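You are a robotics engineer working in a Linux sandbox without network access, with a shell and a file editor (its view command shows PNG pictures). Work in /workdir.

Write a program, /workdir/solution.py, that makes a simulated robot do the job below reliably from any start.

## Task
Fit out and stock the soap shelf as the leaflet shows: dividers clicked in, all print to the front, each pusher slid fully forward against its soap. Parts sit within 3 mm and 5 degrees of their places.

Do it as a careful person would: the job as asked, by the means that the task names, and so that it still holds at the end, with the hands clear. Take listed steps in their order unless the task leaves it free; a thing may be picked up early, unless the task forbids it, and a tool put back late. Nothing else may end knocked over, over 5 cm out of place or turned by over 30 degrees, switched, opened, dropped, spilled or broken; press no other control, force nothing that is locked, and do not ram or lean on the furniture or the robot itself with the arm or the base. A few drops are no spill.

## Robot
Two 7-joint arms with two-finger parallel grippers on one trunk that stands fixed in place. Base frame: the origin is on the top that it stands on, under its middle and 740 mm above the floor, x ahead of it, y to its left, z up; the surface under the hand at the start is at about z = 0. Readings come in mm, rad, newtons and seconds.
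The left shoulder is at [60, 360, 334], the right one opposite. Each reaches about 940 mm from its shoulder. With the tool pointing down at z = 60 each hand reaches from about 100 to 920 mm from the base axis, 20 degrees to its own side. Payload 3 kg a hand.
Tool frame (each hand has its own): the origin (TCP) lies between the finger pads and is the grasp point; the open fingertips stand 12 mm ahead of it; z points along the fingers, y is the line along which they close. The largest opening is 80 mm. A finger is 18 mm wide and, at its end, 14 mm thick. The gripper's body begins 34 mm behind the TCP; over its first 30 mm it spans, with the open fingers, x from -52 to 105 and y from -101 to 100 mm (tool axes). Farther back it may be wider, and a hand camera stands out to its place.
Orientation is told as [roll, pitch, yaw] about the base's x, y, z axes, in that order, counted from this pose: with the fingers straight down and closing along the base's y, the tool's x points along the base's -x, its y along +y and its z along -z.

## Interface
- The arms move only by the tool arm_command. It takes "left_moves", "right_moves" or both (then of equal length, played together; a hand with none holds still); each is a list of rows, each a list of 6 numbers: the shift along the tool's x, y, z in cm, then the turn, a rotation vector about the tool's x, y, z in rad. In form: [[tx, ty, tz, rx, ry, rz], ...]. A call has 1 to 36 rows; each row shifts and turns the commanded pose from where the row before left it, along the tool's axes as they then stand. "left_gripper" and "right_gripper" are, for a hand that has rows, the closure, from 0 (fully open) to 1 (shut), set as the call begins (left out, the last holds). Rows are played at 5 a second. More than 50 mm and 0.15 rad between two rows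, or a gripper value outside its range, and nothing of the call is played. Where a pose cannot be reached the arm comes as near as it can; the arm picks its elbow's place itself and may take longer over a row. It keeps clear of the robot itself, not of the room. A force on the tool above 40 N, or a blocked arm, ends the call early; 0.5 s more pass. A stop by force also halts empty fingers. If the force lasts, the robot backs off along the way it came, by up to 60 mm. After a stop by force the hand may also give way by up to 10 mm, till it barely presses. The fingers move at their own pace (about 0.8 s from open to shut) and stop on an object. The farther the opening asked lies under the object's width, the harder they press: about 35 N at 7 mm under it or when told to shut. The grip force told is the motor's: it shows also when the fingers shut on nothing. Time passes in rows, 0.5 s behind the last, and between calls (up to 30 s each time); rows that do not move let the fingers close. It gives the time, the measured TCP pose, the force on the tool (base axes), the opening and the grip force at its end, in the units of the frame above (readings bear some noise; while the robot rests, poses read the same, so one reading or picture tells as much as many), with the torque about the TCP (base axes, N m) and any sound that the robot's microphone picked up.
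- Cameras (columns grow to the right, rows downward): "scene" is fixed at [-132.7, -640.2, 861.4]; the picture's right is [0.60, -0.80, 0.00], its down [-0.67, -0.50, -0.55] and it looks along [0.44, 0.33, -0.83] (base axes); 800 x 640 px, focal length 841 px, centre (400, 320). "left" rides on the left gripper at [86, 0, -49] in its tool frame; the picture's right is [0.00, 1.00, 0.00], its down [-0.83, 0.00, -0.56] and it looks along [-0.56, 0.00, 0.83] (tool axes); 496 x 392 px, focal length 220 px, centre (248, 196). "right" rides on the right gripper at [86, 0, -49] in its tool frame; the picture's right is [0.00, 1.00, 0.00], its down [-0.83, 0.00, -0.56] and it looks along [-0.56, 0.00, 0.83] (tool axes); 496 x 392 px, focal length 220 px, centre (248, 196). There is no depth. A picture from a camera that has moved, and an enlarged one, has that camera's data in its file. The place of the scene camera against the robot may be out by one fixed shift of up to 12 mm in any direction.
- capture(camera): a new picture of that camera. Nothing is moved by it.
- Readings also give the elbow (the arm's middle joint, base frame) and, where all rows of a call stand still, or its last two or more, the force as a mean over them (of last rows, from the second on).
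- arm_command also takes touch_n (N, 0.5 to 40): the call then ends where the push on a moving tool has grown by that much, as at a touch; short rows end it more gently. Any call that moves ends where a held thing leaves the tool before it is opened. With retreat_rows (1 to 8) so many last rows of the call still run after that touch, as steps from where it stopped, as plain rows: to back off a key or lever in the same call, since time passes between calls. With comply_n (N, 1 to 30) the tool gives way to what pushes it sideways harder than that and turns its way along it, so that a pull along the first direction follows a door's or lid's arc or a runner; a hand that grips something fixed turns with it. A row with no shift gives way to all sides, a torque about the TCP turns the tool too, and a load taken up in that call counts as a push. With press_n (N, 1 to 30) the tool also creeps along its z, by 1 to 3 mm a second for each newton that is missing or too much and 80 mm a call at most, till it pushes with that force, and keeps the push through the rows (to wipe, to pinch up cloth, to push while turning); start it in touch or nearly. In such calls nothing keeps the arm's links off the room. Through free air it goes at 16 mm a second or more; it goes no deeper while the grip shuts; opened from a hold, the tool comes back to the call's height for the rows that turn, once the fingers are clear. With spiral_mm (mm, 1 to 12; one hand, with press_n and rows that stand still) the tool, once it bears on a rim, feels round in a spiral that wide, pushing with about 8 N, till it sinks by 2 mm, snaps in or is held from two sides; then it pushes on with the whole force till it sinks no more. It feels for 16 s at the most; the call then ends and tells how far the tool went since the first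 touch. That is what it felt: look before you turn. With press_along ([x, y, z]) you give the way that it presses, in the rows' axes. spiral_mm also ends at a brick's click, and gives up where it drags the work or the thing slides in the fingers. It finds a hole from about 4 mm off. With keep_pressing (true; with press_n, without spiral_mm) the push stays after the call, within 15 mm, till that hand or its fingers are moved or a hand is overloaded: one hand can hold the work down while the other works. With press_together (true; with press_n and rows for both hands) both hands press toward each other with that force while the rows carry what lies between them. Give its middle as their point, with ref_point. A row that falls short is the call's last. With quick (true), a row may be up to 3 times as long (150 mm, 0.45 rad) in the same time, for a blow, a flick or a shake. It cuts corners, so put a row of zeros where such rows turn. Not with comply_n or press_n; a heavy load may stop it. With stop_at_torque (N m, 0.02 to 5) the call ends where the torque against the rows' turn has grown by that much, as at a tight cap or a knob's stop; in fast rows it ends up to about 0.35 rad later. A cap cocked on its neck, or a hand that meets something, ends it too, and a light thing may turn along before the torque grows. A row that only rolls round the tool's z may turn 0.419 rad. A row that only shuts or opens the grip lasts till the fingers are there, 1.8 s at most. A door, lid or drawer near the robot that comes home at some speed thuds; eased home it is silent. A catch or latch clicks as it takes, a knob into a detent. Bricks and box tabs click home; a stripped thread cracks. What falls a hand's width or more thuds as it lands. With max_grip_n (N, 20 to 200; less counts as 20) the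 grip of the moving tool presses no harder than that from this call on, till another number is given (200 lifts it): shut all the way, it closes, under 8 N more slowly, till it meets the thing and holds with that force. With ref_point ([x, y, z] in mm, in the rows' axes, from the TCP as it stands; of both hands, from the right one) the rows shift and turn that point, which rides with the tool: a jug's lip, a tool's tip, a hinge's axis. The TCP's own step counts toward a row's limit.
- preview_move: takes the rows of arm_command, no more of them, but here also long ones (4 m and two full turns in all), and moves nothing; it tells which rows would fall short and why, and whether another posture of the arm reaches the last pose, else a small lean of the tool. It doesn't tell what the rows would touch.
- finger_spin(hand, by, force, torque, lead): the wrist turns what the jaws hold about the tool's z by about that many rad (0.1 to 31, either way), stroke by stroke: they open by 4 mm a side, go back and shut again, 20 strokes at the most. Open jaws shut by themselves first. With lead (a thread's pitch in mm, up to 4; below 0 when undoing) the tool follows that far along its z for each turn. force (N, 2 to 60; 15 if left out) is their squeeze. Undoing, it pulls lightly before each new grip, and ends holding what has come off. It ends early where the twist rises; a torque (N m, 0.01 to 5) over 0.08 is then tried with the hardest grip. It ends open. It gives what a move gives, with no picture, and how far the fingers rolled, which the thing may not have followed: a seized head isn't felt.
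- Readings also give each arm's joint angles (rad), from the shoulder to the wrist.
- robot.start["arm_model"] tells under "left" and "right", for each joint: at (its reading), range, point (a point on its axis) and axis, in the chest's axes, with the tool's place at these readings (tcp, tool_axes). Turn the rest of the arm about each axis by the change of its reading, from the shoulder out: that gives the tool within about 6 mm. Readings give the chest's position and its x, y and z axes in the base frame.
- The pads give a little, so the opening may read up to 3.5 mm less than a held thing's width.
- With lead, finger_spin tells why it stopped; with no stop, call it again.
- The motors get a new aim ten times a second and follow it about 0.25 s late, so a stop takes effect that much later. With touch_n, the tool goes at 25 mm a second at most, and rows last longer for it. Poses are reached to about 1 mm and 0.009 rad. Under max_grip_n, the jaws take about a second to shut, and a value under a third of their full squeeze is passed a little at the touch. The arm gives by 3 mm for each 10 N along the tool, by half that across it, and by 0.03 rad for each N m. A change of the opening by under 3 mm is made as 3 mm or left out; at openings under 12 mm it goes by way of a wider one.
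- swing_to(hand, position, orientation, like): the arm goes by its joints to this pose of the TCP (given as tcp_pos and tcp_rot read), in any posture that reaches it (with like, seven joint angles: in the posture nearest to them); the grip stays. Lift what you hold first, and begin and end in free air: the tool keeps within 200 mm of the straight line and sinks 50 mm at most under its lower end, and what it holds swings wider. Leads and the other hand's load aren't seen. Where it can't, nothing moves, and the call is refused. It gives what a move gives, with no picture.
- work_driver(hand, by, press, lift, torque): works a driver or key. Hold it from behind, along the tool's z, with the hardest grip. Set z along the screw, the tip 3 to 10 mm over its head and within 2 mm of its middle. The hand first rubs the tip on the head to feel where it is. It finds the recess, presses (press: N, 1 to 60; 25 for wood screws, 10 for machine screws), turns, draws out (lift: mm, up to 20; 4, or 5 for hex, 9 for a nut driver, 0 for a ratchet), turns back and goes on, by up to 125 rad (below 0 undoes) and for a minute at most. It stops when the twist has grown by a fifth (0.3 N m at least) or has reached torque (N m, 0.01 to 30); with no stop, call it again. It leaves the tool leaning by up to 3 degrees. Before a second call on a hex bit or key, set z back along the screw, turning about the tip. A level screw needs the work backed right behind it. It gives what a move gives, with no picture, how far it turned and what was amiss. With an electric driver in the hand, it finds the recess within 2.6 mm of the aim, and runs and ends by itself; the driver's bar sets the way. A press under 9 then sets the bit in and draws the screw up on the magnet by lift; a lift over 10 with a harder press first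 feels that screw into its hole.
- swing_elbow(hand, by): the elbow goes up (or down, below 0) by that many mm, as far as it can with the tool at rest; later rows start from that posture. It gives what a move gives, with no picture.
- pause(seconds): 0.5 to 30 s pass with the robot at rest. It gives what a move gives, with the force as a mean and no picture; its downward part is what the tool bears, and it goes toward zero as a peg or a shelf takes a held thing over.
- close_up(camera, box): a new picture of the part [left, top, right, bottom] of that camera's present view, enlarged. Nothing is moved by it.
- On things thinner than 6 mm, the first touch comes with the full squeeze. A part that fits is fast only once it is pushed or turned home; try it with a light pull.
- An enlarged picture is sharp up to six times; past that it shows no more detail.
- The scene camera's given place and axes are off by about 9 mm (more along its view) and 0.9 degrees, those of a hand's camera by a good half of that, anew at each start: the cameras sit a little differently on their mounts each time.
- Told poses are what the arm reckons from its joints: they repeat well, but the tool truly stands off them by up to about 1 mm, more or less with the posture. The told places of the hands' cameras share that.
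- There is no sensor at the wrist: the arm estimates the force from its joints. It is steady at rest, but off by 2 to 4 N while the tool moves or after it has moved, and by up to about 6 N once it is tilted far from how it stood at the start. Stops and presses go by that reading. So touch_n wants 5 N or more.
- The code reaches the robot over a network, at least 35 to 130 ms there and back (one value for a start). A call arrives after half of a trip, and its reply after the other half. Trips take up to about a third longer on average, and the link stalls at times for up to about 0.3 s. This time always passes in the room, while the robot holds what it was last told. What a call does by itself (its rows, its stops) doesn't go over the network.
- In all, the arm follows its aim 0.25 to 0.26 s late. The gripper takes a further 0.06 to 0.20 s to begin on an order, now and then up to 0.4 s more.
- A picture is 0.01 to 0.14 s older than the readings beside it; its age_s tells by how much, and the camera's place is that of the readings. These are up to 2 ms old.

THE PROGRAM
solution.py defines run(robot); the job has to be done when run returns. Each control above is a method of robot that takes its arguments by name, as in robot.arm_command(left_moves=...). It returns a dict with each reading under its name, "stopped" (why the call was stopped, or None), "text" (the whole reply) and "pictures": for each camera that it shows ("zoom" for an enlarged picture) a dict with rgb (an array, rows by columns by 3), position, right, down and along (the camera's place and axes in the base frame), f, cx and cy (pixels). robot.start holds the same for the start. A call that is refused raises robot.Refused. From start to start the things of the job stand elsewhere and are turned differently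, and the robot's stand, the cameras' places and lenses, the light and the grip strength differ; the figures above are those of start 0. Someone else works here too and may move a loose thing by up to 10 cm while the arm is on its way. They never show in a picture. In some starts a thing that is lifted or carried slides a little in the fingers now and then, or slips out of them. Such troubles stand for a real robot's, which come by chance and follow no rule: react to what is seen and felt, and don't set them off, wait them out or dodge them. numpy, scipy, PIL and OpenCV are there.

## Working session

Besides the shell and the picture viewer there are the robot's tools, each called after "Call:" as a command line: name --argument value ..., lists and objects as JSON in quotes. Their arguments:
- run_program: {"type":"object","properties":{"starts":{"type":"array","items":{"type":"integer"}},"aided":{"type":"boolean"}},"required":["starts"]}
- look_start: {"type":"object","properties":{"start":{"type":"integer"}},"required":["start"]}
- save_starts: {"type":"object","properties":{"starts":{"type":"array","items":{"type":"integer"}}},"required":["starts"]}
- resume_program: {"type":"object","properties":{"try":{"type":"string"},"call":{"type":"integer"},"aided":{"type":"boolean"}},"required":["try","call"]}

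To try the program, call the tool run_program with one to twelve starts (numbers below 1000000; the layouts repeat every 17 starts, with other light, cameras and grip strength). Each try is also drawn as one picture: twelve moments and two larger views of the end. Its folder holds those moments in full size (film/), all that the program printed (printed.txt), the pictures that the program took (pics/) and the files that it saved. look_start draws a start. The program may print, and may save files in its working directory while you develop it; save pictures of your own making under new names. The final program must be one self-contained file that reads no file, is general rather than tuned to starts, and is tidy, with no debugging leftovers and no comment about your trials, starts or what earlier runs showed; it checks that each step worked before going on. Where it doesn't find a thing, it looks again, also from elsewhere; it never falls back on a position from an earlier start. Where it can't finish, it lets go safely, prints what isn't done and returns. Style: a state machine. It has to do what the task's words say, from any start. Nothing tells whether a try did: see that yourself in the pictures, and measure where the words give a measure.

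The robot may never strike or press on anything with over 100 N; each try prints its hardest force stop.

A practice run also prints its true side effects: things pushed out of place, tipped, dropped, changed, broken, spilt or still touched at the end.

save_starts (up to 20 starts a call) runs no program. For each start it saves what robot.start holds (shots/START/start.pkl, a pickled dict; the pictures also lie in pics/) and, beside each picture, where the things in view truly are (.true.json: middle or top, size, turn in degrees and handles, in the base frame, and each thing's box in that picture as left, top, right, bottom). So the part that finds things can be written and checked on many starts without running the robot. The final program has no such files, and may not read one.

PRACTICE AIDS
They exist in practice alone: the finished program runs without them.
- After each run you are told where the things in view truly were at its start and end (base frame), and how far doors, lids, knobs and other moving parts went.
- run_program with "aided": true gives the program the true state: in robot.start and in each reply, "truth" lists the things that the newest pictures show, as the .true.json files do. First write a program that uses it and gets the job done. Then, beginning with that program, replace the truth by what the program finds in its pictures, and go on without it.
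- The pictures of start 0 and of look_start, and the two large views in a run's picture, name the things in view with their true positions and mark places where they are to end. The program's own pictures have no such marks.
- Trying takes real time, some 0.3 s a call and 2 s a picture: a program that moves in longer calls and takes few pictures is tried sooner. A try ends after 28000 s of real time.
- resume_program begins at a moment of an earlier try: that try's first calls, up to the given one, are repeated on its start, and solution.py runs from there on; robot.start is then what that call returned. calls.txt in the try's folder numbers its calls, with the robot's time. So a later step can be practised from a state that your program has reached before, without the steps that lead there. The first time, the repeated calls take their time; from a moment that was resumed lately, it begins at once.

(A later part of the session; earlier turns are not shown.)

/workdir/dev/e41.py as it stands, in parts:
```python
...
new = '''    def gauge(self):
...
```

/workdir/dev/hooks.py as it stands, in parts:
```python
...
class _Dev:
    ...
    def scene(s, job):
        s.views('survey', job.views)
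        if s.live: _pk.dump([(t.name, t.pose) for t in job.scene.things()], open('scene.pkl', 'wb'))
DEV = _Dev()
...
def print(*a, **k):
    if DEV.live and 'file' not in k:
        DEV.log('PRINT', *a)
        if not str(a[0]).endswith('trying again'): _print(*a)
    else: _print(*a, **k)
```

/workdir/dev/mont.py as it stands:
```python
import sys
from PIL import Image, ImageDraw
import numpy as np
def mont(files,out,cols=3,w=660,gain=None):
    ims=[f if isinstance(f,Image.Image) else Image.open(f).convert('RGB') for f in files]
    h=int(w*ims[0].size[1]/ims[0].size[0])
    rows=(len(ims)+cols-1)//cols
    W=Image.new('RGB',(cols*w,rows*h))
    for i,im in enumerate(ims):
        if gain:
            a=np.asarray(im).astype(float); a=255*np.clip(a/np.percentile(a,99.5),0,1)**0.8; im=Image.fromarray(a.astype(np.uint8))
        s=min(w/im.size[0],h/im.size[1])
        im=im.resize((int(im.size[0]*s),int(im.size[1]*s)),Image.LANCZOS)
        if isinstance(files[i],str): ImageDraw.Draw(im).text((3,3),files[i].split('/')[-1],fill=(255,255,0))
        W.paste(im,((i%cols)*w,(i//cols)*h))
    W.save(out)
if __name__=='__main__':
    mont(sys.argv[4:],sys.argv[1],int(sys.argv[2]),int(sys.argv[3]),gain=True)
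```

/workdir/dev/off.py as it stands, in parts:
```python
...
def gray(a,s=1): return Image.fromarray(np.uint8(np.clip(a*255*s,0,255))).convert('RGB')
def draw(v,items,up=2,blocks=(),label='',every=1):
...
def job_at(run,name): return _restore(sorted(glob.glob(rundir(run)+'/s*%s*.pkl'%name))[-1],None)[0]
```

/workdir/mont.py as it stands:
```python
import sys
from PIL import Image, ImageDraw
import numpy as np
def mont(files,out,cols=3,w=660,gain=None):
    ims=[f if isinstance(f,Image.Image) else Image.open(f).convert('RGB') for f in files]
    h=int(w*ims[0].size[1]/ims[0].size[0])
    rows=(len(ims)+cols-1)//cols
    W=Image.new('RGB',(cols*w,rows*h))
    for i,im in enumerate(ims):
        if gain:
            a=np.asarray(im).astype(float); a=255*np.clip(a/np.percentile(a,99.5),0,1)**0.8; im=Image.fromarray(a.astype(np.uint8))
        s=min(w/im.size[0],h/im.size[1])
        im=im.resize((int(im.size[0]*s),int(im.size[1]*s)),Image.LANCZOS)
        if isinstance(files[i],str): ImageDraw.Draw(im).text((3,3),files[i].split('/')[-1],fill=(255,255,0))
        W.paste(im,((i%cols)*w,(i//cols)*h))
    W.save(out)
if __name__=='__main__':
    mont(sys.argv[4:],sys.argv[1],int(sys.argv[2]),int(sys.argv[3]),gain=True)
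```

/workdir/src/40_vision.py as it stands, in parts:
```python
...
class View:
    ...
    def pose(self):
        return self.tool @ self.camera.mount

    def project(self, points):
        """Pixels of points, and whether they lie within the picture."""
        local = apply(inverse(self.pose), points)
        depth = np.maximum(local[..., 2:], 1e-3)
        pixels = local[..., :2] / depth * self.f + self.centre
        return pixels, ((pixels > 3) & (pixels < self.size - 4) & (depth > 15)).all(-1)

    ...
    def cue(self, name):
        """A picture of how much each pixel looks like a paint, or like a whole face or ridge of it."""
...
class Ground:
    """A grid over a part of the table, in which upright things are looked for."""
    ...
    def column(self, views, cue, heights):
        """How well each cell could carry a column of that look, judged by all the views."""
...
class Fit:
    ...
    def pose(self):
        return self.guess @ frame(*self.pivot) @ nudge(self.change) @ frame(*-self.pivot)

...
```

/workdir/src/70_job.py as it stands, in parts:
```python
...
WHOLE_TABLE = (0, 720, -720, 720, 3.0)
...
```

View /workdir/runs/041_start64/film.png

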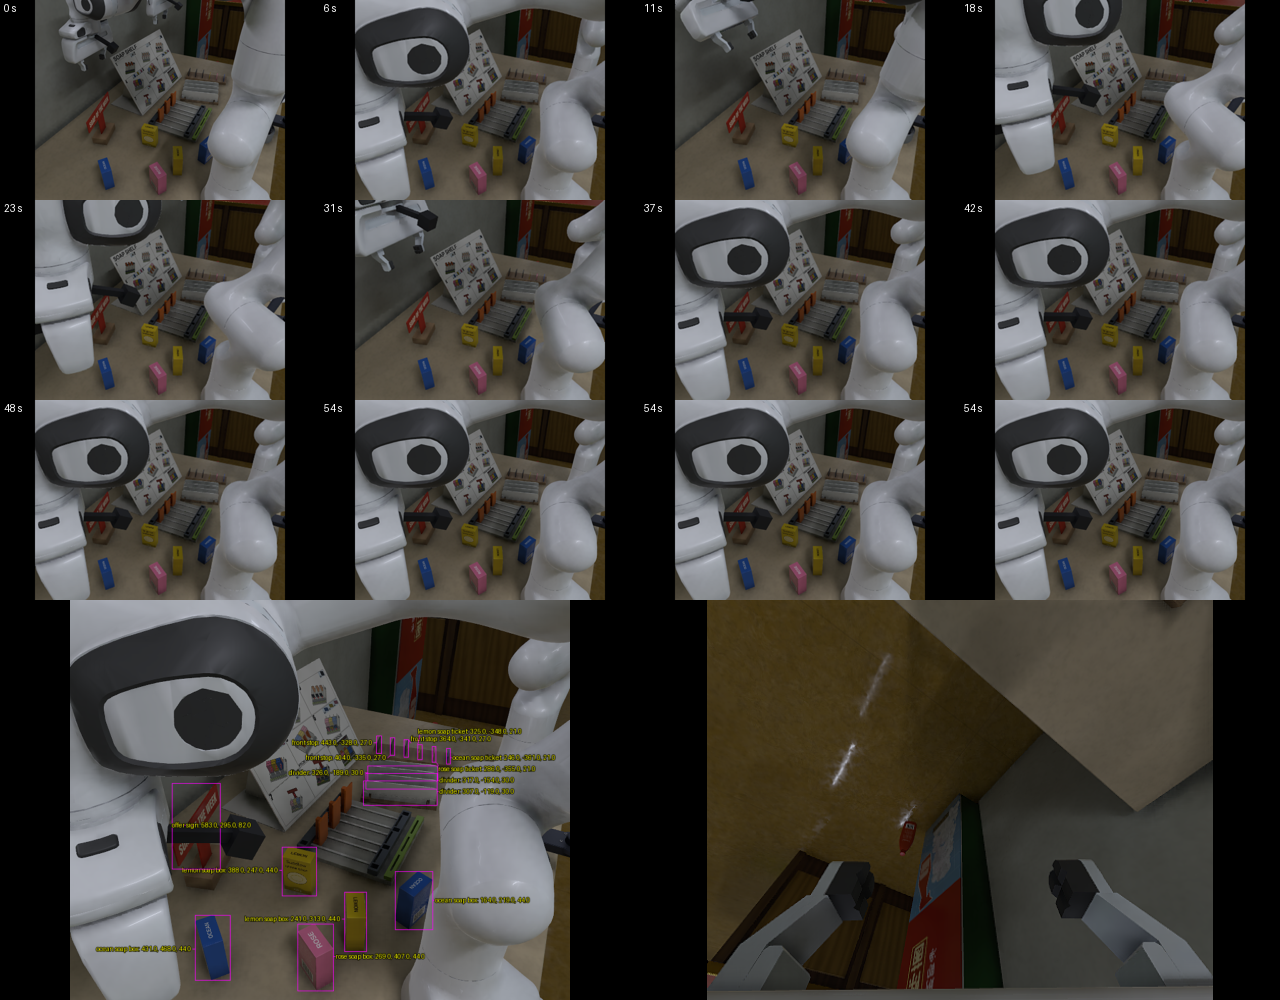

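```bash
cd /workdir; cat src/60_scene.py; cat src/68_crew.py
```

```text
# ------------------------------------------------------------------------ what stands where

FACING_ROBOT = np.radians(np.arange(-60, 61, 2))
ANY_WAY = np.radians(np.arange(-90, 90, 10))
STORED_LOOKS = {DIVIDER: ('ridge', (56,)), STOP: ('dark', (22, 34, 46)),
                TICKET: ('flavour', (22, 33)), SIGN: ('red', (112, 130, 150))}
MOST_LEAN = {TICKET: 0.15, STOP: 0.09, SIGN: 0.07}      # what the play of a slot allows


class Scene:
    """All that is known of the things on the table, and how they are found in pictures."""

    def __init__(self):
        self.shelf = Thing('shelf', SHELF, None)
        self.leaflet = Thing('leaflet', LEAFLET, None)
        self.rack = Thing('rack', RACK, None)
        self.holder = Thing('holder', HOLDER, None)
        self.stand = Thing('stand', STAND, None)
        self.pushers = [Thing(f'{f} pusher', PUSHER, frame(PUSHER_HOME, y, RUNNER_Z), self.shelf, f)
                        for f, y in LANE_Y.items()]
        self.boxes = [Thing(f'{f} soap', BOX, None, None, f) for f in FLAVOURS * 2]
        self.parts = self.boxes + [Thing('sign', SIGN, frame(z=STORED_Z), self.stand)]
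        self.parts += [Thing('divider', DIVIDER, frame(0, y, STORED_Z), self.rack)
                       for y in (-54, -18, 18, 54)]
        self.parts += [Thing('front stop', STOP, frame(x, 0, STORED_Z), self.holder)
                       for x in (20, 60, 100)]
        self.parts += [Thing('ticket', TICKET, frame(x, 0, STORED_Z), self.holder)
                       for x in (-100, -60, -20)]
        self.fixtures = [Thing('post', POST, frame()), Thing('boom', BOOM, frame(z=105, pitch=-0.227)),
                         Thing('wall', Shape([(0, 50, -900, 900, 0, 900)], spacing=500), frame(740))]
        self.fixtures += [Thing('arm base', ARM_BASE, frame(60, y)) for y in (360, -360)]

    def things(self, *without):
        """The things whose place is known and that no hand holds."""
        every = [self.shelf, self.leaflet, self.rack, self.holder, self.stand]
        every += self.fixtures + self.pushers + self.parts
        return [t for t in every if t not in without and t.host not in without and t.stands()]

    def contents(self, host):
        return [part for part in self.parts if part.host is host]

    def near(self, pose, *without):
        """Blocks of the things that may hide something at this pose."""
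        held = [part for part in self.parts if part.held() and part not in without]
        return blocks_of(t for t in self.things(*without) + held
                         if np.linalg.norm(t.pose[:2, 3] - pose[:2, 3]) < 350)

    def vacant(self, ground, *without):
        """The cells of the ground that other things do not take up."""
        taken = [(t.pose, t.shape.bounds + (0, 0, 0, 0, -50, 50)) for t in self.things(*without)
                 if t.host is None and t.name not in ('post', 'boom', 'leaflet')]
        if self.leaflet.stands():
            taken.append((self.leaflet.pose @ inverse(LEAFLET_SEAT), (0, 400, -210, 210, 0, 50)))
        return ground.clear_of(taken, 8)

    def best_fit(self, views, shape, spots, spread, blocks_without, least):
        fits = [(score, Fit(views, shape, pose, spread, self.near(pose, *blocks_without)))
                for score, pose in spots]
        DEV.log('   candidates', [(round(float(s), 2), round(float(f.support), 2), f.pose[:2, 3].round()) for s, f in fits])  # dev
        fits = [(score + fit.support, fit) for score, fit in fits
                if score > least and fit.support > 0.5]
        return max(fits, key=lambda entry: entry[0])[1].pose if fits else None

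    def find_shelf(self, views, ground):
        strip = ground.column(views, 'green', [STRIP_Z]), [(-124.5, -108.5, -112, 112)]
        score, pose = ground.spots([strip], 12, FACING_ROBOT, 1, 60)[0]
        fits = [Fit([view], SHELF, pose, (20, 25, 9, 0.02, 0.02, 0.06),
                    blocks_of(self.pushers + self.contents(self.shelf)) if self.shelf.stands() else [])
                for view in views]
        fit = max(fits, key=lambda fit: fit.support * min(fit.visible, 400))
        DEV.log('   shelf', round(score, 2), round(fit.support, 2), fit.visible)  # dev
        if score > 0.2 and fit.support > 0.7 and fit.visible > 120:
            return on_table(fit.pose)
        return None

    def find_leaflet(self, views, ground):
        behind = ground.xy[..., 0] > self.shelf.pose[0, 3] + 100
        foot = ground.column(views, 'whole white', [8]), [(0, 20, -210, 210)]
        spots = ground.spots([foot], 24, FACING_ROBOT[15:-15], 4, 60, behind)
        return self.best_fit(views, LEAFLET, [(s, pose @ LEAFLET_SEAT) for s, pose in spots],
                             (10, 35, 4, 0, 0.02, 0.04), [self.leaflet], 0.3)

    def find_holder(self, holder, views, ground):
        """The rack, the holder or the stand, by the parts that are still in it."""
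        contents, footprints = self.contents(holder), []
        for shape, (cue, heights) in STORED_LOOKS.items():
            top = np.add(max(shape.blocks, key=lambda block: block[5])[:4], (-1, 1, -1, 1))
            tops = [top + part.seat[:2, 3].repeat(2) for part in contents if part.shape is shape]
            if tops:
                footprints.append((ground.column(views, cue, heights), tops))
        spots = ground.spots(footprints, 14, FACING_ROBOT, 3, 15, self.vacant(ground, holder))
        along = {RACK: (20, 6), HOLDER: (6, 10), STAND: (6, 25)}[holder.shape]
        return self.best_fit(views, Group(contents), spots, (*along, 0, 0, 0, 0.06), [holder], 0.15)

    def find_box(self, box, views, ground):
        column = ground.column(views, 'whole ' + box.flavour, (10, 44, 80))
        spots = ground.spots([(column, [BOX.bounds[:4]])], 10, ANY_WAY, 2, 25,
                             self.vacant(ground, box))
        return self.best_fit(views, BOX, spots, (7, 7, 0, 0, 0, 0.3), [box], 0.3)

    def find(self, thing, views, ground):
        """Look for a thing that stands on the table, and note its pose if it is there."""
        if thing.shape is BOX:
            pose = self.find_box(thing, views, ground)
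        elif thing in (self.rack, self.holder, self.stand):
            pose = self.find_holder(thing, views, ground)
        else:
            pose = (self.find_shelf if thing is self.shelf else self.find_leaflet)(views, ground)
        DEV.found(thing, pose)  # dev
        if pose is not None:
            thing.put(pose, None)
            if thing.shape is BOX:
                thing.flips = BOX.flips(Z)
                self.orient(thing, views)
        return pose is not None

    def orient(self, part, views):
        """Of the poses that look alike in outline, keep those that the print allows."""
        if len(part.flips) > 1:
            blocks = self.near(part.pose, part)
            scores = np.array([read_print(views, part, part.pose @ flip, blocks)
                               for flip in part.flips])
            order = np.argsort(-np.nan_to_num(scores, nan=0.3), kind='stable')
            if scores[order[0]] > 0.45 and not scores[order[1]] > scores[order[0]] - 0.18:
                order = order[:1]
            elif np.isnan(scores).any():
                order = [k for k in order if not scores[k] < 0.3]
            DEV.log('   orient', part.name, scores, order)  # dev
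            first = part.flips[order[0]]
            part.seat = part.seat @ first
            part.flips = [inverse(first) @ part.flips[k] for k in order]

    def lose(self, part, *also_at):
        part.last_seen = [part.pose, *also_at]
        part.seat = part.host = None

    def lost(self):
        return [part for part in self.parts if part.seat is None]

    def hunt(self, part, views, around, reach):
        """Look for a part in any attitude, and note its pose if it is there."""
        pose = Hunt(views, part, self.things(part)).run(around, reach, part.last_seen)
        if pose is None:
            return False
        pose = part.shape.levelled(pose)
        part.put(pose, None)
        flips = part.shape.flips(*((Z,) if part.shape in (DIVIDER, SIGN) else (X, Y, Z)))
        flips.sort(key=lambda flip: -np.trace((pose @ flip)[:3, :3].T @ part.last_seen[-1][:3, :3]))
        part.seat = pose @ flips[0]
        part.flips = [inverse(flips[0]) @ flip for flip in flips[:4 if part.shape in PRINTS else 1]]
        self.orient(part, views)
        DEV.found(part, part.pose)  # dev
        return True

    def sight(self, host, views, spread):
        """Correct the pose of the shelf or of a holder, and give it as seen; None if it isn't there.

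        A shelf whose own edges are hidden is known by its dividers, or else taken to be unmoved.
        """
        contents, blocks = self.contents(host), self.near(host.pose, host)
        if host is self.shelf:
            blocks += blocks_of(self.pushers + contents)
            dividers = [part for part in contents if part.shape is DIVIDER]
            fit = steady_fit(views, SHELF, host.pose, spread, blocks)
            if fit.visible < 150 and dividers:
                fit = steady_fit(views, Group(dividers), host.pose, spread, blocks + blocks_of([host]))
            if fit.visible < 100:
                DEV.log('   shelf hidden')  # dev
                return host.pose
        elif host is self.stand:
            fit = Fit(views, STAND, host.pose, spread, blocks + blocks_of(contents))
        else:
            fit = Fit(views, Group(contents), host.pose, spread, blocks + blocks_of([host]))
        DEV.fit(host.name, fit)  # dev
        if fit.support < 0.6:
            return None
        host.seat = on_table(fit.pose)
        return fit.pose

    def pose_of(self, part, views, shift, turn_by):
        """The pose near the known one at which a resting part is seen; None if it isn't there."""
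        vertical = abs(part.pose[2, :3])
        spread = np.r_[shift + (1.5 - shift) * vertical, 0.03 + (turn_by - 0.03) * vertical]
        fit = Fit(views, part.shape, part.pose, spread, self.near(part.pose, part), part.shape.middle)
        DEV.fit('resting ' + part.name, fit)  # dev
        return part.shape.levelled(fit.pose) if fit.support > 0.5 else None

    def sight_part(self, part, views, shift, turn_by):
        """Correct the pose of a part that rests by itself, and tell whether it is there."""
        pose = self.pose_of(part, views, shift, turn_by)
        if pose is not None:
            part.put(pose, None)
            self.orient(part, views)
        return pose is not None

    def pose_in_air(self, part, guess, views, shift):
        """The pose of a held part as the other hand's camera sees it."""
        fit = Fit(views, part.shape, guess, np.repeat((shift, shift / 50), 3),
                  self.near(guess, part), part.shape.middle)
        DEV.fit('offered ' + part.name, fit)  # dev
        if fit.support < 0.5:
            raise Trouble(f'the {part.name} is not seen in the hand')
        return fit.pose

    def sight_load(self, part, views, first=False):
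        """Correct the seat of a part in the hand, between whose fingers it may have slid.

        Seen edge-on, a divider tells less and a plain plate nothing; nor does a much hidden part.
        """
        closing, flat_side = abs(part.seat[1, :3]), part.pose[:3, np.argmin(part.shape.high)]
        plain = part.shape is BOX or any(abs(unit(view.pose[:3, 3] - part.middle()) @ flat_side) > 0.3
                                         for view in views)
        others, points = self.near(part.pose, part), apply(part.pose, part.shape.points)
        in_sight, in_view = (sum(view.sees(points, blocks)[1].sum() for view in views)
                             for blocks in (others, []))
        if in_sight < 0.7 * in_view or not (plain or part.shape is DIVIDER):
            return
        still, slid = (Fit(views, part.shape, part.pose,
                           np.r_[0.7 + shift * (1 - closing), 0.015 + tilt * closing],
                           others, inverse(part.seat)[:3, 3])
                       for shift, tilt in ((1.5, 0), (12, 0.3)))
        DEV.held(part)  # dev
        DEV.fit('held ' + part.name, still)  # dev
        if slid.support > still.support + 0.05 or still.support < 0.6: DEV.fit('wide ' + part.name, slid)  # dev
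        if slid.support > max(0.75, still.support + (0.1 if plain else 0.2)):
            DEV.log('   SLID')  # dev
            part.put(slid.pose, part.host)
        elif first and plain and still.support > 0.7:
            part.put(still.pose, part.host)
        self.orient(part, views)

    def calibrate(self, camera, views):
        """Settle a camera's seat and the shelf's pose on views of it; tell whether they were enough."""
        spread = np.array([28, 28, 28, 0.03, 0.03, 0.04])
        for share, least in ((1, 0.6), (0.3, 0.7), (0.1, 0.8), (0.1, 0.8)):
            fits = [Fit([view], SHELF, self.shelf.pose, spread * share, blocks_of(self.pushers))
                    for view in views]
            DEV.log('  supports', [round(float(f.support), 2) for f in fits])  # dev
            marks = [mark for fit in fits if fit.support > least for mark in fit.marks]
            if len(marks) < 3:
                return False
            self.shelf.seat = calibrate(camera, self.shelf.pose, marks)
        DEV.log('calibrated', step_of(inverse(camera.drawn) @ camera.mount) * (1, 1, 1, 1e3, 1e3, 1e3), step_of(self.shelf.pose))  # dev
        return True

    def gone(self, part, views):
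        """Whether the pictures show the place where a part should be, but not its edges and paint."""
        others, lean = self.near(part.pose, part), MOST_LEAN.get(part.shape)
        spread = (1.5, 2, 1.5, 0.03, lean, 0.03) if lean and part.host else (4, 4, 2, 0.06, 0.06, 0.08)
        fit = Fit(views, part.shape, part.pose, spread, others, (0, 0, 10))
        if fit.visible < 0.3 * len(part.shape.points):
            return False
        paint = np.concatenate([likeness(view, part)[view.render(part.shape.placed(fit.pose))[0]
                                                     < view.render(others + view.hands)[0]] for view in views])
        DEV.fit('review ' + part.name, fit, len(views) == 1 or fit.support < 0.5)  # dev
        DEV.log('   paint %.2f' % paint.mean())  # dev
        return fit.support + paint.sum() / (2 * len(paint) + 1) < 0.7

    def lean_of(self, part, shelf, view):
        """How far the top of a plate stands behind the middle of its slot, as seen from above.

        It is told by the plate's paint. A stop is as dark as its surroundings: it is told by its edges.
        """
        seated, height = shelf @ part.seat, part.shape.height
        others = self.near(seated, part)
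        if part.shape is STOP:
            pose = Fit([view], STOP, seated, (0.5, 1.5, 0.7, 0.005, MOST_LEAN[STOP], 0.01), others, (0, 0, 10)).pose
        else:
            votes, depth = 2 * likeness(view, part) - 1, view.render(others + view.hands)[0]
            poses = [seated @ frame(z=10, pitch=lean) @ frame(z=-10)
                     for lean in np.linspace(-1.5, 1.5, 61) * MOST_LEAN[part.shape]]
            pose = max(poses, key=lambda pose: votes[view.render(part.shape.placed(pose))[0] < depth].sum())
        lean = apply(inverse(seated) @ pose, height * Z)[0]
        DEV.fit('lean ' + part.name, Fit([view], part.shape, seated, (0.5, 1.5, 0.7, 0.005, 0.2, 0.01), others, (0, 0, 10)))  # dev
        DEV.log('   LEAN', part.name, '%.1f mm' % lean, 'true', (DEV.true_of(part) or {}).get('tilt'))  # dev
        return lean

    def review(self, views, around, reach, just_found=None):
        """Bring the things near a point up to date. Parts that have left their pose become lost."""
        def within(thing):
            return np.linalg.norm(thing.pose[:2, 3] - around[:2]) < reach

        for host in filter(within, (self.shelf, self.rack, self.holder, self.stand)):
            if host is self.shelf or self.contents(host):
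                if self.sight(host, views, (10, 10, 1, 0, 0, 0.08)) is None:
                    x, y = host.pose[:2, 3]
                    self.find(host, views, Ground(x - 300, x + 300, y - 300, y + 300, 3.0))
        loose = [part for part in self.parts if part.stands() and part is not just_found
                 and (part.shape, part.host) != (DIVIDER, self.shelf)]
        for part in [part for part in loose if within(part) and self.gone(part, views)]:
            self.lose(part)

    def name_tickets(self, views):
        """Give each ticket in the holder the flavour whose colour it shows."""
        tickets = [part for part in self.contents(self.holder) if part.shape is TICKET]
        face = np.mgrid[-1.6:2:3.2, -24:25:4, 16:33:4].reshape(3, -1).T
        share = np.zeros((len(tickets), len(FLAVOURS)))
        for (k, ticket), view in itertools.product(enumerate(tickets), views):
            pixels, seen = view.sees(apply(ticket.pose, face), self.near(ticket.pose))
            if seen.any():
                share[k] += [sample(view.cue(flavour), pixels)[seen].sum() for flavour in FLAVOURS]
        best = max(itertools.permutations(range(3)), key=lambda order: share[range(3), order].sum())
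        DEV.log('   tickets', share.round(), best)  # dev
        for ticket, k in zip(tickets, best):
            ticket.flavour, ticket.name = FLAVOURS[k], FLAVOURS[k] + ' ticket'


# ------------------------------------------------------------------------ both arms together

OUTLOOKS = (((430, 390, 0.6), (430, 100, 0.6)), ((400, 480, 0.2), (330, 200, 0.15)),
            ((260, 330, -0.1), (540, 20, 0.75)))


class Crew:
    """The two arms among the things: how they get about, meet and look round."""

    def __init__(self, robot):
        self.arms = left, right = Arm(robot, 'left'), Arm(robot, 'right')
        left.other, right.other = right, left
        self.scene = Scene()
        self.unseen = [unseen(0, 440, -700, 700, 165), unseen(440, 740, -700, 700, 275)]

    def obstacles(self, *without):
        return self.scene.things(*without) + self.unseen

    def go(self, arm, path):
        """Bring the tool to the end of a path, in a posture from which rows can follow it back."""
        things = self.obstacles()
        postures, costs = Space(arm, things, arm.balls()).postures(path)
        costs = costs + 0.4 * np.linalg.norm(postures - arm.q, axis=1)
        for _ in range(4):
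            if np.isfinite(costs).any():
                q = postures[costs.argmin()]
                if arm.travel(things, q, path[-1]) and (len(path) == 1 or arm.can_follow(path[-2::-1])):
                    return True
                costs[abs(postures - q).max(1) < 0.3] = np.inf
        return False

    def park(self, arm, busy_at=frame(400)):
        """Send an arm to rest; after the other one, should that be in its way."""
        def rests(one):
            q = one.rest_for(busy_at)
            return abs(one.q - q).max() < 0.2 or one.travel(self.obstacles(), q, one.chain.tool_pose(q))

        if not (rests(arm) or rests(arm.other) and rests(arm)):
            raise Trouble(f'the {arm.side} arm finds no way to its rest')

    def visit(self, arm, poses):
        """Go to the first of these poses that the arm reaches with ease."""
        space = Space(arm, self.obstacles(), arm.balls())
        return any((space.postures([pose])[1] < 2.5).any() and self.go(arm, [pose]) for pose in poses)

    def back_off(self):
        """Take the hands apart if they are together, and up if they are among the things."""
        for arm in sorted(self.arms, key=lambda arm: arm.load is not None):
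            if not arm.load and apart(arm.pose, arm.other.pose)[0] < 190:
                arm.glide(behind(arm.pose, 90), 15)
            from_body = min(((arm.pose[:3, 3] - one.chain.shoulder) * (1, 1, 0) for one in self.arms),
                            key=np.linalg.norm)
            for aside in (0, 5, 8, 15):
                missing = SAFE_Z - Space(arm, self.obstacles(), arm.balls()).lowest(arm.q[None])[0]
                if missing > 15:
                    arm.glide(frame(*aside * unit(from_body)) @ arm.pose, touch_n=7)
                    arm.glide(above(arm.pose, min(30, missing)), 8)
                    arm.glide(raised(arm.pose, max(0, missing - 30)), 20)

    def meet(self, giver, tools):
        """Hold the load out, and bring the other hand behind one of these tool poses on it."""
        for q, pose, tool in meetings(giver, tools, self.obstacles())[:4]:
            self.park(giver.other, pose)
            if (giver.travel(self.obstacles(), q, pose)
                    and self.go(giver.other, path_from(giver.load.pose @ tool, 110, behind))):
                return True
        return False

    def look_over(self, outlooks):
        """Views of the whole table."""
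        views = []
        for arm in sorted(self.arms, key=lambda arm: -arm.outward * arm.pose[1, 3]):
            self.park(arm)
        for arm in (arm for arm in self.arms if not arm.load):
            for x, y, pitch in outlooks:
                if self.go(arm, [frame(x, y * arm.outward, 480, pitch=pitch) @ FINGERS_DOWN]):
                    views += arm.look_widely()
            if arm.camera.table is None:
                arm.look().learn_table()
            self.park(arm)
        return views

    def look_across(self, arm):
        """A view, if one can be had, of the flat side of a held plate from the other hand."""
        bearing = np.arctan2(arm.pose[1, 1], arm.pose[0, 1])
        poses = [viewpoint(arm.load.middle(), distance, bearing + swerve + side, lean)
                 for lean in (-35, -20) for swerve in (0.5, -0.5, 0, 0.9, -0.9)
                 for side in (0, np.pi) for distance in (300, 380)]
        if not self.visit(arm.other, poses):
            return []
        view = arm.other.look(arm.load.corners(12))
        self.park(arm.other, arm.pose)
        return [view]

    def look_round(self, point, distance, corners=None):
        """Views of a point from all sides, whole or enlarged to some corners."""
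        views, yaws = [], [2.4, 0.8, -0.8, -2.4]
        for arm in sorted(self.arms, key=lambda arm: -arm.outward * point[1]):
            if not arm.load and len(views) < 3:
                self.park(arm.other, frame(*point))
                for yaw in sorted(yaws, key=lambda yaw: yaw * np.sign(yaw_of(arm.pose @ FINGERS_DOWN)),
                                  reverse=True):
                    poses = [viewpoint(point, distance + more, yaw + swerve, lean)
                             for lean in (-15, 0, 20) for more in (0, 70) for swerve in (0, 0.4, -0.4)]
                    if self.visit(arm, poses):
                        views.append(arm.look(corners))
                        yaws.remove(yaw)
        DEV.views('round%04d' % DEV.count, views)  # dev
        return views
```

```bash
cd /workdir; cat dev/off.py; cat dev/t44.py | head -40; grep -n "LEAFLET" src/30_shapes.py; cat src/40_vision.py
```

```text
import pickle,time,json,glob,os,sys
for _f in sorted(glob.glob('/workdir/src/*.py'))+['/workdir/dev/hooks.py']: exec(compile(open(_f).read(),_f,'exec'))
from PIL import Image, ImageDraw
from mont import mont
LAY=json.load(open('/workdir/v/layouts.json'))
def unpack(d):
    c=Camera.__new__(Camera); c.mount=d['mount']; c.table=d['table']; c.drawn=frame(86.0, 0.0, -49.0, pitch=-0.5975) @ frame(yaw=np.pi / 2)
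    v=View.__new__(View); v.camera=c; v.rgb=d['rgb']; v.hands=d['hands']; v.tool=d['tool']; v.f=d['f']; v.centre=d['centre']; v.size=np.array(v.rgb.shape[1::-1]); v.cache={}
    return v
class Saved:
    def __init__(s,d): s.points,s.ways,s.own=d['points'],d['ways'],d['own']
    def placed(s,p): return [(p@a,b) for a,b in s.own]
def rundir(r):
    if os.path.isdir('/workdir/runs/'+r): return '/workdir/runs/'+r
    return sorted(glob.glob('/workdir/runs/%s*'%r))[-1] if not os.path.isdir(r) else r
def load(run,name):
    f=sorted(glob.glob(rundir(run)+'/'+(('f%03d_'%name) if isinstance(name,int) else name)+'*.pkl'))[0]
    d=pickle.load(open(f,'rb')); d['views']=[unpack(v) for v in d['views']]; d['file']=f
    if 'points' in d: d['saved']=Saved(d)
    return d
def gray(a,s=1): return Image.fromarray(np.uint8(np.clip(a*255*s,0,255))).convert('RGB')
def draw(v,items,up=2,blocks=(),label='',every=1):
    a=v.rgb.astype(float); a=255*np.clip(a/np.percentile(a,99.5),0,1)**0.7
    im=Image.fromarray(a.astype(np.uint8)).resize((a.shape[1]*up,a.shape[0]*up),Image.BICUBIC); d=ImageDraw.Draw(im)
    B=list(blocks)+[x for s,p in items for x in s.placed(p)]
    for k,(s,p) in enumerate(items):
        px,ok=v.sees(apply(p,s.points[::every]),B)
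        for u in (px[ok]+.5)*up-.5: d.rectangle([u[0]-.6,u[1]-.6,u[0]+.6,u[1]+.6],fill=[(255,0,0),(0,255,255),(255,0,255)][k%3])
    d.text((4,4),label,fill=(255,255,0))
    return im
import __main__
class Refused(Exception): pass
__main__.Refused=Refused
def job_at(run,name): return _restore(sorted(glob.glob(rundir(run)+'/s*%s*.pkl'%name))[-1],None)[0]
import resource
def rss(): return resource.getrusage(resource.RUSAGE_SELF).ru_maxrss//1024
from off import *
DEV.quiet=True
print('import',rss())
views=load('040_start34','v_survey')['views']; print(len(views),'views',rss(), views[0].rgb.shape, views[0].rgb.dtype)
s=Scene(); g=Ground(*WHOLE_TABLE)
for t in (s.shelf,s.leaflet,s.stand,s.rack,s.holder,*s.boxes[:3]):
    s.find(t,views,g); print(t.name,rss(),t.pose[:2,3].round(1),round(time.process_time(),1),end='; ')
import collections
raise SystemExit
for v in views:
    for k,a in v.cache.items(): c[k]+=a.nbytes/1e6
print(c)
152:LEAFLET = Shape([(0, 4, -210, 210, 0, 297)], spacing=6.0)
153:LEAFLET_SEAT = frame(z=8, pitch=np.radians(30))

# ------------------------------------------------------------------------------------ vision

BEARINGS = np.arange(8) * np.pi / 8
TABLE_TINT = np.array([0.08, -0.2, 0.0], np.float32)
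PAINTS = {   # from log(red / green), log(blue / green) and log brightness against the table
    'green': lambda u, v, l: ramp(u, -0.08, -0.16) * ramp(u, -0.5, -0.4) * ramp(v, -0.3, -0.45),
    'lemon': lambda u, v, l: (ramp(v, -0.5, -0.8) * ramp(u, -0.03, 0.04)
                              * ramp(u + 0.085 * v, 0.15, 0.09)),
    'rose': lambda u, v, l: ramp(u, 0.15, 0.3) * ramp(v, -0.15, -0.05),
    'ocean': lambda u, v, l: ramp(v - u, 0.42, 0.58),
    'orange': lambda u, v, l: ramp(u, 0.42, 0.55) * ramp(v, -0.42, -0.52),
    'red': lambda u, v, l: ramp(u, 0.4, 0.6) * ramp(v, -0.55, -0.45) * ramp(v, -0.08, -0.17),
    'white': lambda u, v, l: ramp(np.hypot(u + 0.02, v - 0.03), 0.2, 0.13) * ramp(l, -0.6, -0.4),
    'pale': lambda u, v, l: ramp(np.hypot(u, v + 0.03), 0.3, 0.2) * ramp(l, -1.0, -0.8),
    'slate': lambda u, v, l: (ramp(l, -0.15, -0.35) * ramp(v - u - 0.2 * l, -0.1, 0.0)
                              * ramp(v - u, 0.6, 0.45)),
    'dark': lambda u, v, l: ramp(l, -0.4, -0.7) * ramp(v - u, -0.3, -0.15) * ramp(v - u, 0.6, 0.45),
}


def log_colours(rgb):
    a = np.log(cv2.GaussianBlur(rgb.astype(np.float32), (0, 0), 0.9) + 6)
    return np.dstack([a[..., 0] - a[..., 1], a[..., 2] - a[..., 1], a.mean(2)])


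def sample(image, pixels):
    """Values of an image at an array of pixel positions."""
    flat = pixels.reshape(-1, 2).astype(np.float32)
    padded = np.resize(flat, (len(flat) // 4096 + 1, 4096, 2))
    values = cv2.remap(image, padded, None, cv2.INTER_LINEAR, borderMode=cv2.BORDER_REPLICATE)
    return values.reshape(-1, *image.shape[2:])[:len(flat)].reshape(
        pixels.shape[:-1] + image.shape[2:])


class Camera:
    """What is learnt about one hand camera: its seat on the hand and how it renders the table."""

    def __init__(self, picture):
        self.f, self.size = picture['f'], np.array(picture['rgb'].shape[1::-1])
        self.drawn = frame(86.0, 0.0, -49.0, pitch=-0.5975) @ frame(yaw=np.pi / 2)
        self.mount = self.drawn.copy()
        self.table = None

    def window(self, tool, points):
        """The smallest part of the present view, in its own proportions, that holds the points."""
        local = apply(inverse(tool @ self.mount), points)
        pixels = local[:, :2] / np.maximum(local[:, 2:], 1) * self.f + self.size / 2
        low, high = (np.clip(p, 0, self.size) for p in (pixels.min(0) - 8, pixels.max(0) + 8))
        half = self.size / 2 * np.clip(((high - low) / self.size).max(), 1 / 6, 1)
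        middle = np.clip((low + high) / 2, half, self.size - half)
        return [int(round(p)) for p in (*(middle - half), *(middle + half))]


class View:
    """One picture of a hand camera, with the pose of the hand and what stood in its way."""

    def __init__(self, picture, camera, tool_position, hands):
        self.camera, self.rgb, self.hands = camera, picture['rgb'], hands
        axes = orthonormal(np.column_stack([picture['right'], picture['down'], picture['along']]))
        self.tool = np.eye(4)
        self.tool[:3, :3], self.tool[:3, 3] = axes @ camera.drawn[:3, :3].T, tool_position
        self.f = picture['f']
        self.centre = np.array([picture['cx'], picture['cy']]) - 0.5
        self.size = np.array(self.rgb.shape[1::-1])

    @property
    def pose(self):
        return self.tool @ self.camera.mount

    def project(self, points):
        """Pixels of points, and whether they lie within the picture."""
        local = apply(inverse(self.pose), points)
        depth = np.maximum(local[..., 2:], 1e-3)
        pixels = local[..., :2] / depth * self.f + self.centre
        return pixels, ((pixels > 3) & (pixels < self.size - 4) & (depth > 15)).all(-1)

    def sees(self, points, blocks=()):
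        pixels, inside = self.project(points)
        inside[inside] = ~Solids(self.hands + list(blocks)).hide(points[inside], self.pose[:3, 3])
        return pixels, inside

    def soft(self):
        return np.sqrt(cv2.GaussianBlur(self.rgb.astype(np.float32), (0, 0), 0.7) + 4)

    def edges(self):
        """For each bearing, a picture of the edges across it, from 0 to 255."""
        gx, gy = (cv2.Sobel(self.soft, -1, *d) / 8 for d in ((1, 0), (0, 1)))
        slopes = (gx * np.float32(np.cos(a)) + gy * np.float32(np.sin(a)) for a in BEARINGS)
        strength = np.sqrt([cv2.transform(s * s, np.ones((1, 3))) for s in slopes])
        return np.uint8(255 * np.tanh(np.maximum(strength - 0.5 * np.roll(strength, 4, 0), 0) / 0.4))

    def tint(self):
        return np.float16(log_colours(self.rgb) - self.camera.table + TABLE_TINT)

    def clear(self):
        """Which pixels the robot's own hands leave clear."""
        v, u = np.mgrid[:self.size[1]:8, :self.size[0]:8]
        rays = np.dstack([(np.dstack([u, v]) - self.centre) / self.f, np.ones(u.shape)])
        hidden = Solids(self.hands).hide(apply(self.pose, rays * 300), self.pose[:3, 3])
        hidden = cv2.resize(np.float32(hidden), tuple(map(int, self.size)))
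        return np.uint8(cv2.dilate(hidden, np.ones((9, 9))) == 0)

    def cue(self, name):
        """A picture of how much each pixel looks like a paint, or like a whole face or ridge of it."""
        if name == 'ridge':
            light = np.float32(self.tint[..., 2])
            peak = cv2.morphologyEx(light, cv2.MORPH_TOPHAT, np.ones((7, 7)))
            return ramp(peak, 0.05, 0.2) * self.cue('white') * ramp(light, -0.1, 0.1)
        if name.startswith('whole '):
            paint = self.cue(name[6:])
            closed = cv2.morphologyEx(paint, cv2.MORPH_CLOSE, np.ones((5, 5)))
            return np.maximum(closed, np.float32(ndimage.binary_fill_holes(closed > 0.4)))
        if name == 'flavour':
            return np.maximum.reduce([self.cue(paint) for paint in FLAVOURS])
        return np.float32(PAINTS[name](*np.moveaxis(np.float32(self.tint), -1, 0)))

    def patches(self):
        """The numbers of the patches of even colour; 0 at their borders."""
        slope = sum(cv2.Sobel(self.soft, -1, *d) ** 2 for d in ((1, 0), (0, 1))).sum(2)
        return ndimage.label(slope < max(2.5, 7 * np.median(slope)))[0]

    def render(self, blocks):
        """For each pixel the depth of the nearest of the blocks, and its number (-1 for none)."""
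        depth, number = np.full(self.size[::-1], 1e4, np.float32), np.full(self.size[::-1], -1)
        for k, (pose, block) in enumerate(blocks):
            seat = inverse(self.pose) @ pose
            corners = apply(seat, list(itertools.product(*np.reshape(block, (3, 2)))))
            pixels = corners[:, :2] / np.maximum(corners[:, 2:], 1) * self.f + self.centre
            (u0, v0), (u1, v1) = np.clip([pixels.min(0), pixels.max(0) + 2], 0, self.size).astype(int)
            if corners[:, 2].max() > 1 and u0 < u1 and v0 < v1:
                u, v = ((np.arange(a, b, dtype=np.float32) - np.float32(c)) / np.float32(self.f)
                        for a, b, c in zip((u0, v0), (u1, v1), self.centre))
                enter, leave = 0, depth[v0:v1, u0:u1]
                for axis, eye, limits in zip(np.float32(seat[:3, :3].T), inverse(seat)[:3, 3],
                                             np.reshape(block, (3, 2))):
                    ray = axis[0] * u + axis[1] * v[:, None] + axis[2]
                    ray[ray == 0] = 1e-6
                    a, b = (np.float32(limit - eye) / ray for limit in limits)
                    enter, leave = np.maximum(enter, np.minimum(a, b)), np.minimum(leave, np.maximum(a, b))
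                hit = enter < leave
                depth[v0:v1, u0:u1][hit], number[v0:v1, u0:u1][hit] = enter[hit], k
        return depth, number

    def edges_near(self, tolerance):
        """The pictures of the edges, widened by so many pixels."""
        size = 2 * int(tolerance) + 1
        return np.array([cv2.blur(cv2.dilate(layer, np.ones((size, size), np.uint8)), (size, size))
                         for layer in self.edges])

    def learn_table(self):
        """Take the table's colour from a wide view of it."""
        points = np.mgrid[100:500:10, -600:600:10, 0:1].reshape(3, -1).T.astype(float)
        pixels, seen = self.sees(points)
        self.camera.table = np.median(sample(log_colours(self.rgb), pixels[seen]), 0)


class Ground:
    """A grid over a part of the table, in which upright things are looked for."""

    def __init__(self, x0, x1, y0, y1, cell):
        self.cell = cell
        self.xy = np.moveaxis(np.mgrid[x0:x1:cell, y0:y1:cell], 0, -1).astype(float)

    def column(self, views, cue, heights):
        """How well each cell could carry a column of that look, judged by all the views."""
        total, count = np.zeros((2, len(heights), *self.xy.shape[:2]), np.float32)
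        for view in views:
            look = view.cue(cue)
            for k, z in enumerate(heights):
                pixels, inside = view.project(np.dstack([self.xy, np.full(self.xy.shape[:2], z)]))
                clear = sample(view.clear, pixels[inside])
                total[k][inside] += clear * sample(look, pixels[inside])
                count[k][inside] += clear
        layers = total / np.maximum(count, 1)
        return (layers.min(0) + layers.mean(0)) / 2

    def stencil(self, rectangles, yaw, rim):
        """Weights that reward a footprint and punish the rim around it."""
        reach = int((np.hypot(*abs(np.array(rectangles)).reshape(-1, 2, 2).max((0, 2))) + rim)
                    / self.cell) + 2
        xy = np.moveaxis(np.mgrid[-reach:reach + 1, -reach:reach + 1], 0, -1) * self.cell
        x, y = np.moveaxis(xy @ turn(Z, yaw)[:2, :2], -1, 0)
        out = np.min([np.maximum(np.maximum(x0 - x, x - x1), np.maximum(y0 - y, y - y1))
                      for x0, x1, y0, y1 in rectangles], 0)
        inner = ramp(out, self.cell / 2, -self.cell / 2)
        outer = ramp(out, rim / 3, rim / 2) * ramp(out, rim + self.cell, rim)
        return np.float32(inner / inner.sum() - outer / outer.sum())

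    def spots(self, footprints, rim, yaws, count, spacing, allowed=None):
        """The places, as (score, pose), where footprints (column, rectangles) fit best."""
        best, best_yaw = np.full(self.xy.shape[:2], -1.0), np.zeros(self.xy.shape[:2])
        for yaw in yaws:
            score = np.mean([cv2.filter2D(column, -1, self.stencil(rectangles, yaw, rim),
                                          borderType=cv2.BORDER_CONSTANT)
                             for column, rectangles in footprints], 0)
            best_yaw[score > best] = yaw
            best = np.maximum(best, score)
        if allowed is not None:
            best[~allowed] = -1
        found = []
        for _ in range(count):
            cell = np.unravel_index(best.argmax(), best.shape)
            found.append((best[cell], frame(*self.xy[cell], 0, best_yaw[cell])))
            best[np.linalg.norm(self.xy - self.xy[cell], axis=-1) < spacing] = -1
        return found

    def clear_of(self, blocks, margin, z=20):
        points = np.dstack([self.xy, np.full(self.xy.shape[:2], z)])
        return Solids(blocks).distance(points) > margin


class Trace:
    """The edge points of a shape that one view can see, and the picture's edges across them."""

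    def __init__(self, view, shape, pose, blocks, pivot):
        self.view, self.seat = view, inverse(view.pose) @ pose
        pixels, seen = view.sees(apply(pose, shape.points), shape.placed(pose) + blocks)
        self.points, self.pixels = shape.points[seen], pixels[seen]
        self.kind = abs(shape.ways[seen]).argmax(1)
        local = apply(self.seat, self.points)
        slope = local[:, :2] / local[:, 2:]
        way = shape.ways[seen] @ self.seat[:3, :3].T
        self.along = unit(way[:, :2] - slope * way[:, 2:] + 1e-9)
        self.across = self.along[:, ::-1] * (-1, 1)
        pull = np.c_[self.across, -(self.across * slope).sum(1)] @ self.seat[:3, :3]
        pull *= view.f / local[:, 2:]
        self.levers = self.points - pivot
        self.jacobian = np.c_[pull, np.cross(self.levers, pull)]

    def worth(self, chosen, changes, edges):
        """How much edge the chosen points meet after each of many changes of the pose."""
        levers = self.levers[chosen]
        motion = np.concatenate([np.tile(np.eye(3)[:, None], (1, len(levers), 1)),
                                 np.cross(np.eye(3)[:, None], levers)]) @ self.seat[:3, :3].T
        local = np.float32(apply(self.seat, self.points[chosen])) + (
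            np.float32(changes) @ np.float32(motion).reshape(6, -1)).reshape(len(changes), -1, 3)
        scale = np.float32(self.view.f) / np.maximum(local[..., 2], 1)
        u, v = (np.clip(local[..., k] * scale + (self.view.centre[k] + 0.5), 0,
                        self.view.size[k] - 1).astype(int) for k in (0, 1))
        bearing = np.arctan2(self.across[chosen, 1], self.across[chosen, 0])
        return edges[np.rint(bearing / BEARINGS[1]).astype(int) % 8, v, u] / np.float32(255)

    def nearest(self, reach):
        """Offset in pixels of the likeliest edge from each point, and whether there is one."""
        offsets = np.arange(-reach - 2, reach + 2.25, 0.5)
        line = self.pixels[:, None] + offsets[:, None] * self.across[:, None]
        values = sum(sample(self.view.soft, line + k * self.along[:, None])
                     for k in (-1.5, 0, 1.5)) / 3
        strength = np.linalg.norm(values[:, 4:] - values[:, :-4], axis=2) / 2
        offsets, middle = offsets[3:-3], strength[:, 1:-1]
        peaks = middle * ((middle >= strength[:, 2:]) & (middle >= strength[:, :-2]))
        best = (np.sqrt(peaks) * np.exp(-(offsets / reach) ** 2)).argmax(1)
        a, b, c = (strength[np.arange(len(best)), best + k] for k in range(3))
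        fine = np.clip((a - c) / np.minimum(2 * (a - 2 * b + c), -1e-6), -1, 1)
        return offsets[best] + fine / 2, peaks[np.arange(len(best)), best] > 0.12


def fair_weights(traces):
    """Weights of the edge points by which the short edges count about as much as the long ones."""
    kind = np.concatenate([t.kind for t in traces])
    weights = 1 / (np.bincount(kind)[kind] + 0.1 * len(kind))
    return weights / weights.sum()


def robust_step(jacobian, error, spread, drift, floor=0.3):
    """The change that explains the errors best while the whole change stays within the spread."""
    step = np.zeros(len(spread))
    for _ in range(5):
        rest = error - jacobian @ step
        noise = max(floor, 1.5 * np.median(abs(rest)))
        weight = 1 / (1 + (rest / noise / 2) ** 2) ** 2 / (3 * noise) ** 2
        normal = jacobian.T @ (jacobian * weight[:, None]) + np.diag(1 / spread ** 2)
        step = np.linalg.solve(normal, jacobian.T @ (weight * error) - drift / spread ** 2)
    return step


class Fit:
    """The pose near a guess at which a shape's edges lie on those of the pictures.

    The spread tells how far off the guess may be: three shifts and three turns in the shape's
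    axes, about the pivot. Support is the share of visible edge points that found their edge.
    """

    def __init__(self, views, shape, guess, spread, blocks=(), pivot=(0, 0, 0)):
        self.views, self.shape, self.guess = views, shape, guess
        self.blocks, self.pivot = list(blocks), np.array(pivot, float)
        self.spread = np.maximum(np.array(spread, float), 1e-5)
        self.change, self.support, self.marks = np.zeros(6), 0.0, []
        self.visible = sum(len(trace.points) for trace in self.traces())
        if self.visible:
            self.search()
            for reach in (3, 2, 2):
                self.refine(reach)

    @property
    def pose(self):
        return self.guess @ frame(*self.pivot) @ nudge(self.change) @ frame(*-self.pivot)

    def traces(self):
        traces = [Trace(v, self.shape, self.pose, self.blocks, self.pivot) for v in self.views]
        traces = [t for t in traces if len(t.points)]
        return traces if sum(len(t.points) for t in traces) > 12 else []

    def search(self):
        """Try many poses within the spread, keeping the best while the tolerance narrows."""
        random, traces = np.random.default_rng(0), self.traces()
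        swings = [np.percentile(np.linalg.norm(t.jacobian * self.spread, axis=1), 80) for t in traces]
        weights = fair_weights(traces)
        drawn = np.bincount(random.choice(len(weights), 400, p=weights), minlength=len(weights))
        drawn = np.split(drawn, np.cumsum([len(t.points) for t in traces]))
        tries = random.uniform(-1, 1, (1500, 6)) * self.spread
        tries[0] = 0
        scan = np.linspace(-1, 1, 81)[:, None] * self.spread
        for share in (1 / 8, 1 / 16, 1 / 32, 1 / 64, 1 / 128):
            score = -0.5 * ((tries / self.spread) ** 2).sum(1)
            for trace, swing, count in zip(traces, swings, drawn):
                if count.any():
                    edges = trace.view.edges_near(min(swing * share + 0.5, 20))
                    score += trace.worth(count > 0, tries, edges) @ count[count > 0]
            best = tries[np.argsort(-score)[:20]]
            if max(swings) * share < 0.5:
                break
            near = best.repeat(40, 0) + random.normal(0, share, (800, 6)) * self.spread
            lines = [np.where(np.arange(6) == axis, scan, best[0]) for axis in range(6)]
            tries = np.clip(np.concatenate([best, near, *lines]), -self.spread, self.spread)
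        self.change = best[0]

    def refine(self, reach):
        traces = self.traces()
        found = [t.nearest(reach) for t in traces]
        if sum(good.sum() for _, good in found) < 8:
            self.support = 0.0
            return
        self.marks = [(t.view, t.points[good], t.across[good],
                       t.pixels[good] + offset[good, None] * t.across[good])
                      for t, (offset, good) in zip(traces, found)]
        jacobian = np.concatenate([t.jacobian for t in traces])
        offset, good = (np.concatenate(part) for part in zip(*found))
        step = robust_step(jacobian[good], offset[good], self.spread / 2, self.change)
        self.change += step
        tolerance = np.maximum(1.3, 0.3 * np.linalg.norm(jacobian[:, :3], axis=1))
        self.support = fair_weights(traces) @ (good & (abs(offset - jacobian @ step) < tolerance))


def steady_fit(views, shape, guess, spread, blocks):
    """A fit that takes a thing to have stayed where it was, unless it fits clearly better elsewhere."""
    fit = Fit(views, shape, guess, np.minimum(spread, 2), blocks)
    if fit.support > 0.88 or max(spread) <= 2:
        return fit
    moved = Fit(views, shape, guess, spread, blocks)
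    margin = 0.05 + 40 / max(fit.visible, 1) if fit.support > 0.6 else 0
    return moved if moved.support > fit.support + margin else fit


def calibrate(camera, shelf, marks):
    """Settle the camera's seat and the shelf's pose on edge marks from several hand poses."""
    spread = np.array([5, 5, 12, 0.01, 0.01, 0.01, 30, 30, 0.3, 0.2])

    def errors(x):
        camera.mount = camera.drawn @ nudge(x[:6])
        pose = shelf @ frame(*x[6:])
        return np.concatenate([((pixels - view.project(apply(pose, points))[0]) * across).sum(1)
                               for view, points, across, pixels in marks])

    x = np.r_[step_of(inverse(camera.drawn) @ camera.mount), 0, 0, -shelf[2, 3], 0]
    shelf, x[8] = raised(shelf, -shelf[2, 3]), 0
    for _ in range(3):
        error = errors(x)
        jacobian = np.column_stack([(error - errors(x + d)) / 1e-4 for d in np.eye(10) * 1e-4])
        x += robust_step(jacobian / 3, error / 3, spread, x, floor=0.6)
    camera.mount = camera.drawn @ nudge(x[:6])
    return shelf @ frame(*x[6:])


FRONT = frame(pitch=-np.pi / 2)
PRINTS = {   # the middle of the telling part of the print, facing along z, and its half sizes
    BOX: (frame(z=BOX.height), 9, 23),
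    TICKET: (frame(-1.5, -13, 22) @ FRONT, 8, 10.5),
    SIGN: (frame(-1.5, 0, 129) @ FRONT, 11, 80),
}


def word_picture(flavour):
    ink = np.zeros((80, 400), np.uint8)
    cv2.putText(ink, flavour.upper(), (10, 60), cv2.FONT_HERSHEY_DUPLEX, 2, 255, 7)
    left, top, width, height = cv2.boundingRect(ink)
    word = np.float32(ink[top:top + height, left:left + width]) * (-1 if flavour == 'lemon' else 1)
    return cv2.GaussianBlur(cv2.resize(word, (68, 15), interpolation=cv2.INTER_AREA), (0, 0), 0.9)


def read_print(views, part, pose, blocks):
    """How well the pictures show a part's print as it would be at this pose; NaN if out of sight.

    A box is known by the name on its top, a ticket by its white label, the sign by its letters.
    """
    middle, height, width = PRINTS[part.shape]
    face, scores = pose @ middle, []
    x, y = np.mgrid[height:-height:-0.5, width:-width:-0.5]
    points = apply(face, np.dstack([x, y, 0 * x]))
    for view in views:
        slant = unit(view.pose[:3, 3] - face[:3, 3]) @ face[:3, 2]
        if slant > 0.3 and view.sees(points[::5, ::5].reshape(-1, 3), blocks)[1].mean() > 0.8:
            pixels = view.project(points)[0]
            if part.shape is BOX:
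                lid = sample(view.soft.sum(2), pixels)
                scores.append(cv2.matchTemplate(lid, word_picture(part.flavour),
                                                cv2.TM_CCOEFF_NORMED).max())
            else:
                pale = sample(view.cue('pale'), pixels).mean()
                scores.append(min(1.0, pale * (3 if part.shape is SIGN else 1.3)))
    return max(scores, default=np.nan)
```

```bash
cd /workdir/dev; cat > t47.py <<'E'
from off import *
DEV.quiet=True
job=job_at('041_start64','give_up')
views=job.views; print(len(views), job.scene.shelf.pose[:2,3])
s=job.scene; g=Ground(*WHOLE_TABLE)
col=g.column(views,'whole white',[8])
ims=[]
for v in views[:40]:
    px,ins=v.project(np.array([[640,50,8.],[640,-150,8],[640,250,8]]))
    if ins.any():
        ims.append(draw(v,[],1)); ims.append(gray(v.cue('whole white')))
print(len(ims))
ims=ims[:14]+[gray(col[::-1,::-1]).resize((496,248))]
mont(ims,4).save('/workdir/v/a.png') if False else None
W=4;im=Image.new('RGB',(W*400,((len(ims)+W-1)//W)*316))
for k,a in enumerate(ims): im.paste(a.resize((400,316)),(k%W*400,k//W*316))
im.save('/workdir/v/a.png')
E
python3 t47.py
```

```text
40 [347.43  47.08]Traceback (most recent call last):
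  File "/workdir/dev/t47.py", line 6, in <module>
    col=g.column(views,'whole white',[8])
  File "/workdir/src/40_vision.py", line 173, in column
    look = view.cue(cue)
           ^^^^^^^^
AttributeError: 'NoneType' object has no attribute 'cue'
```

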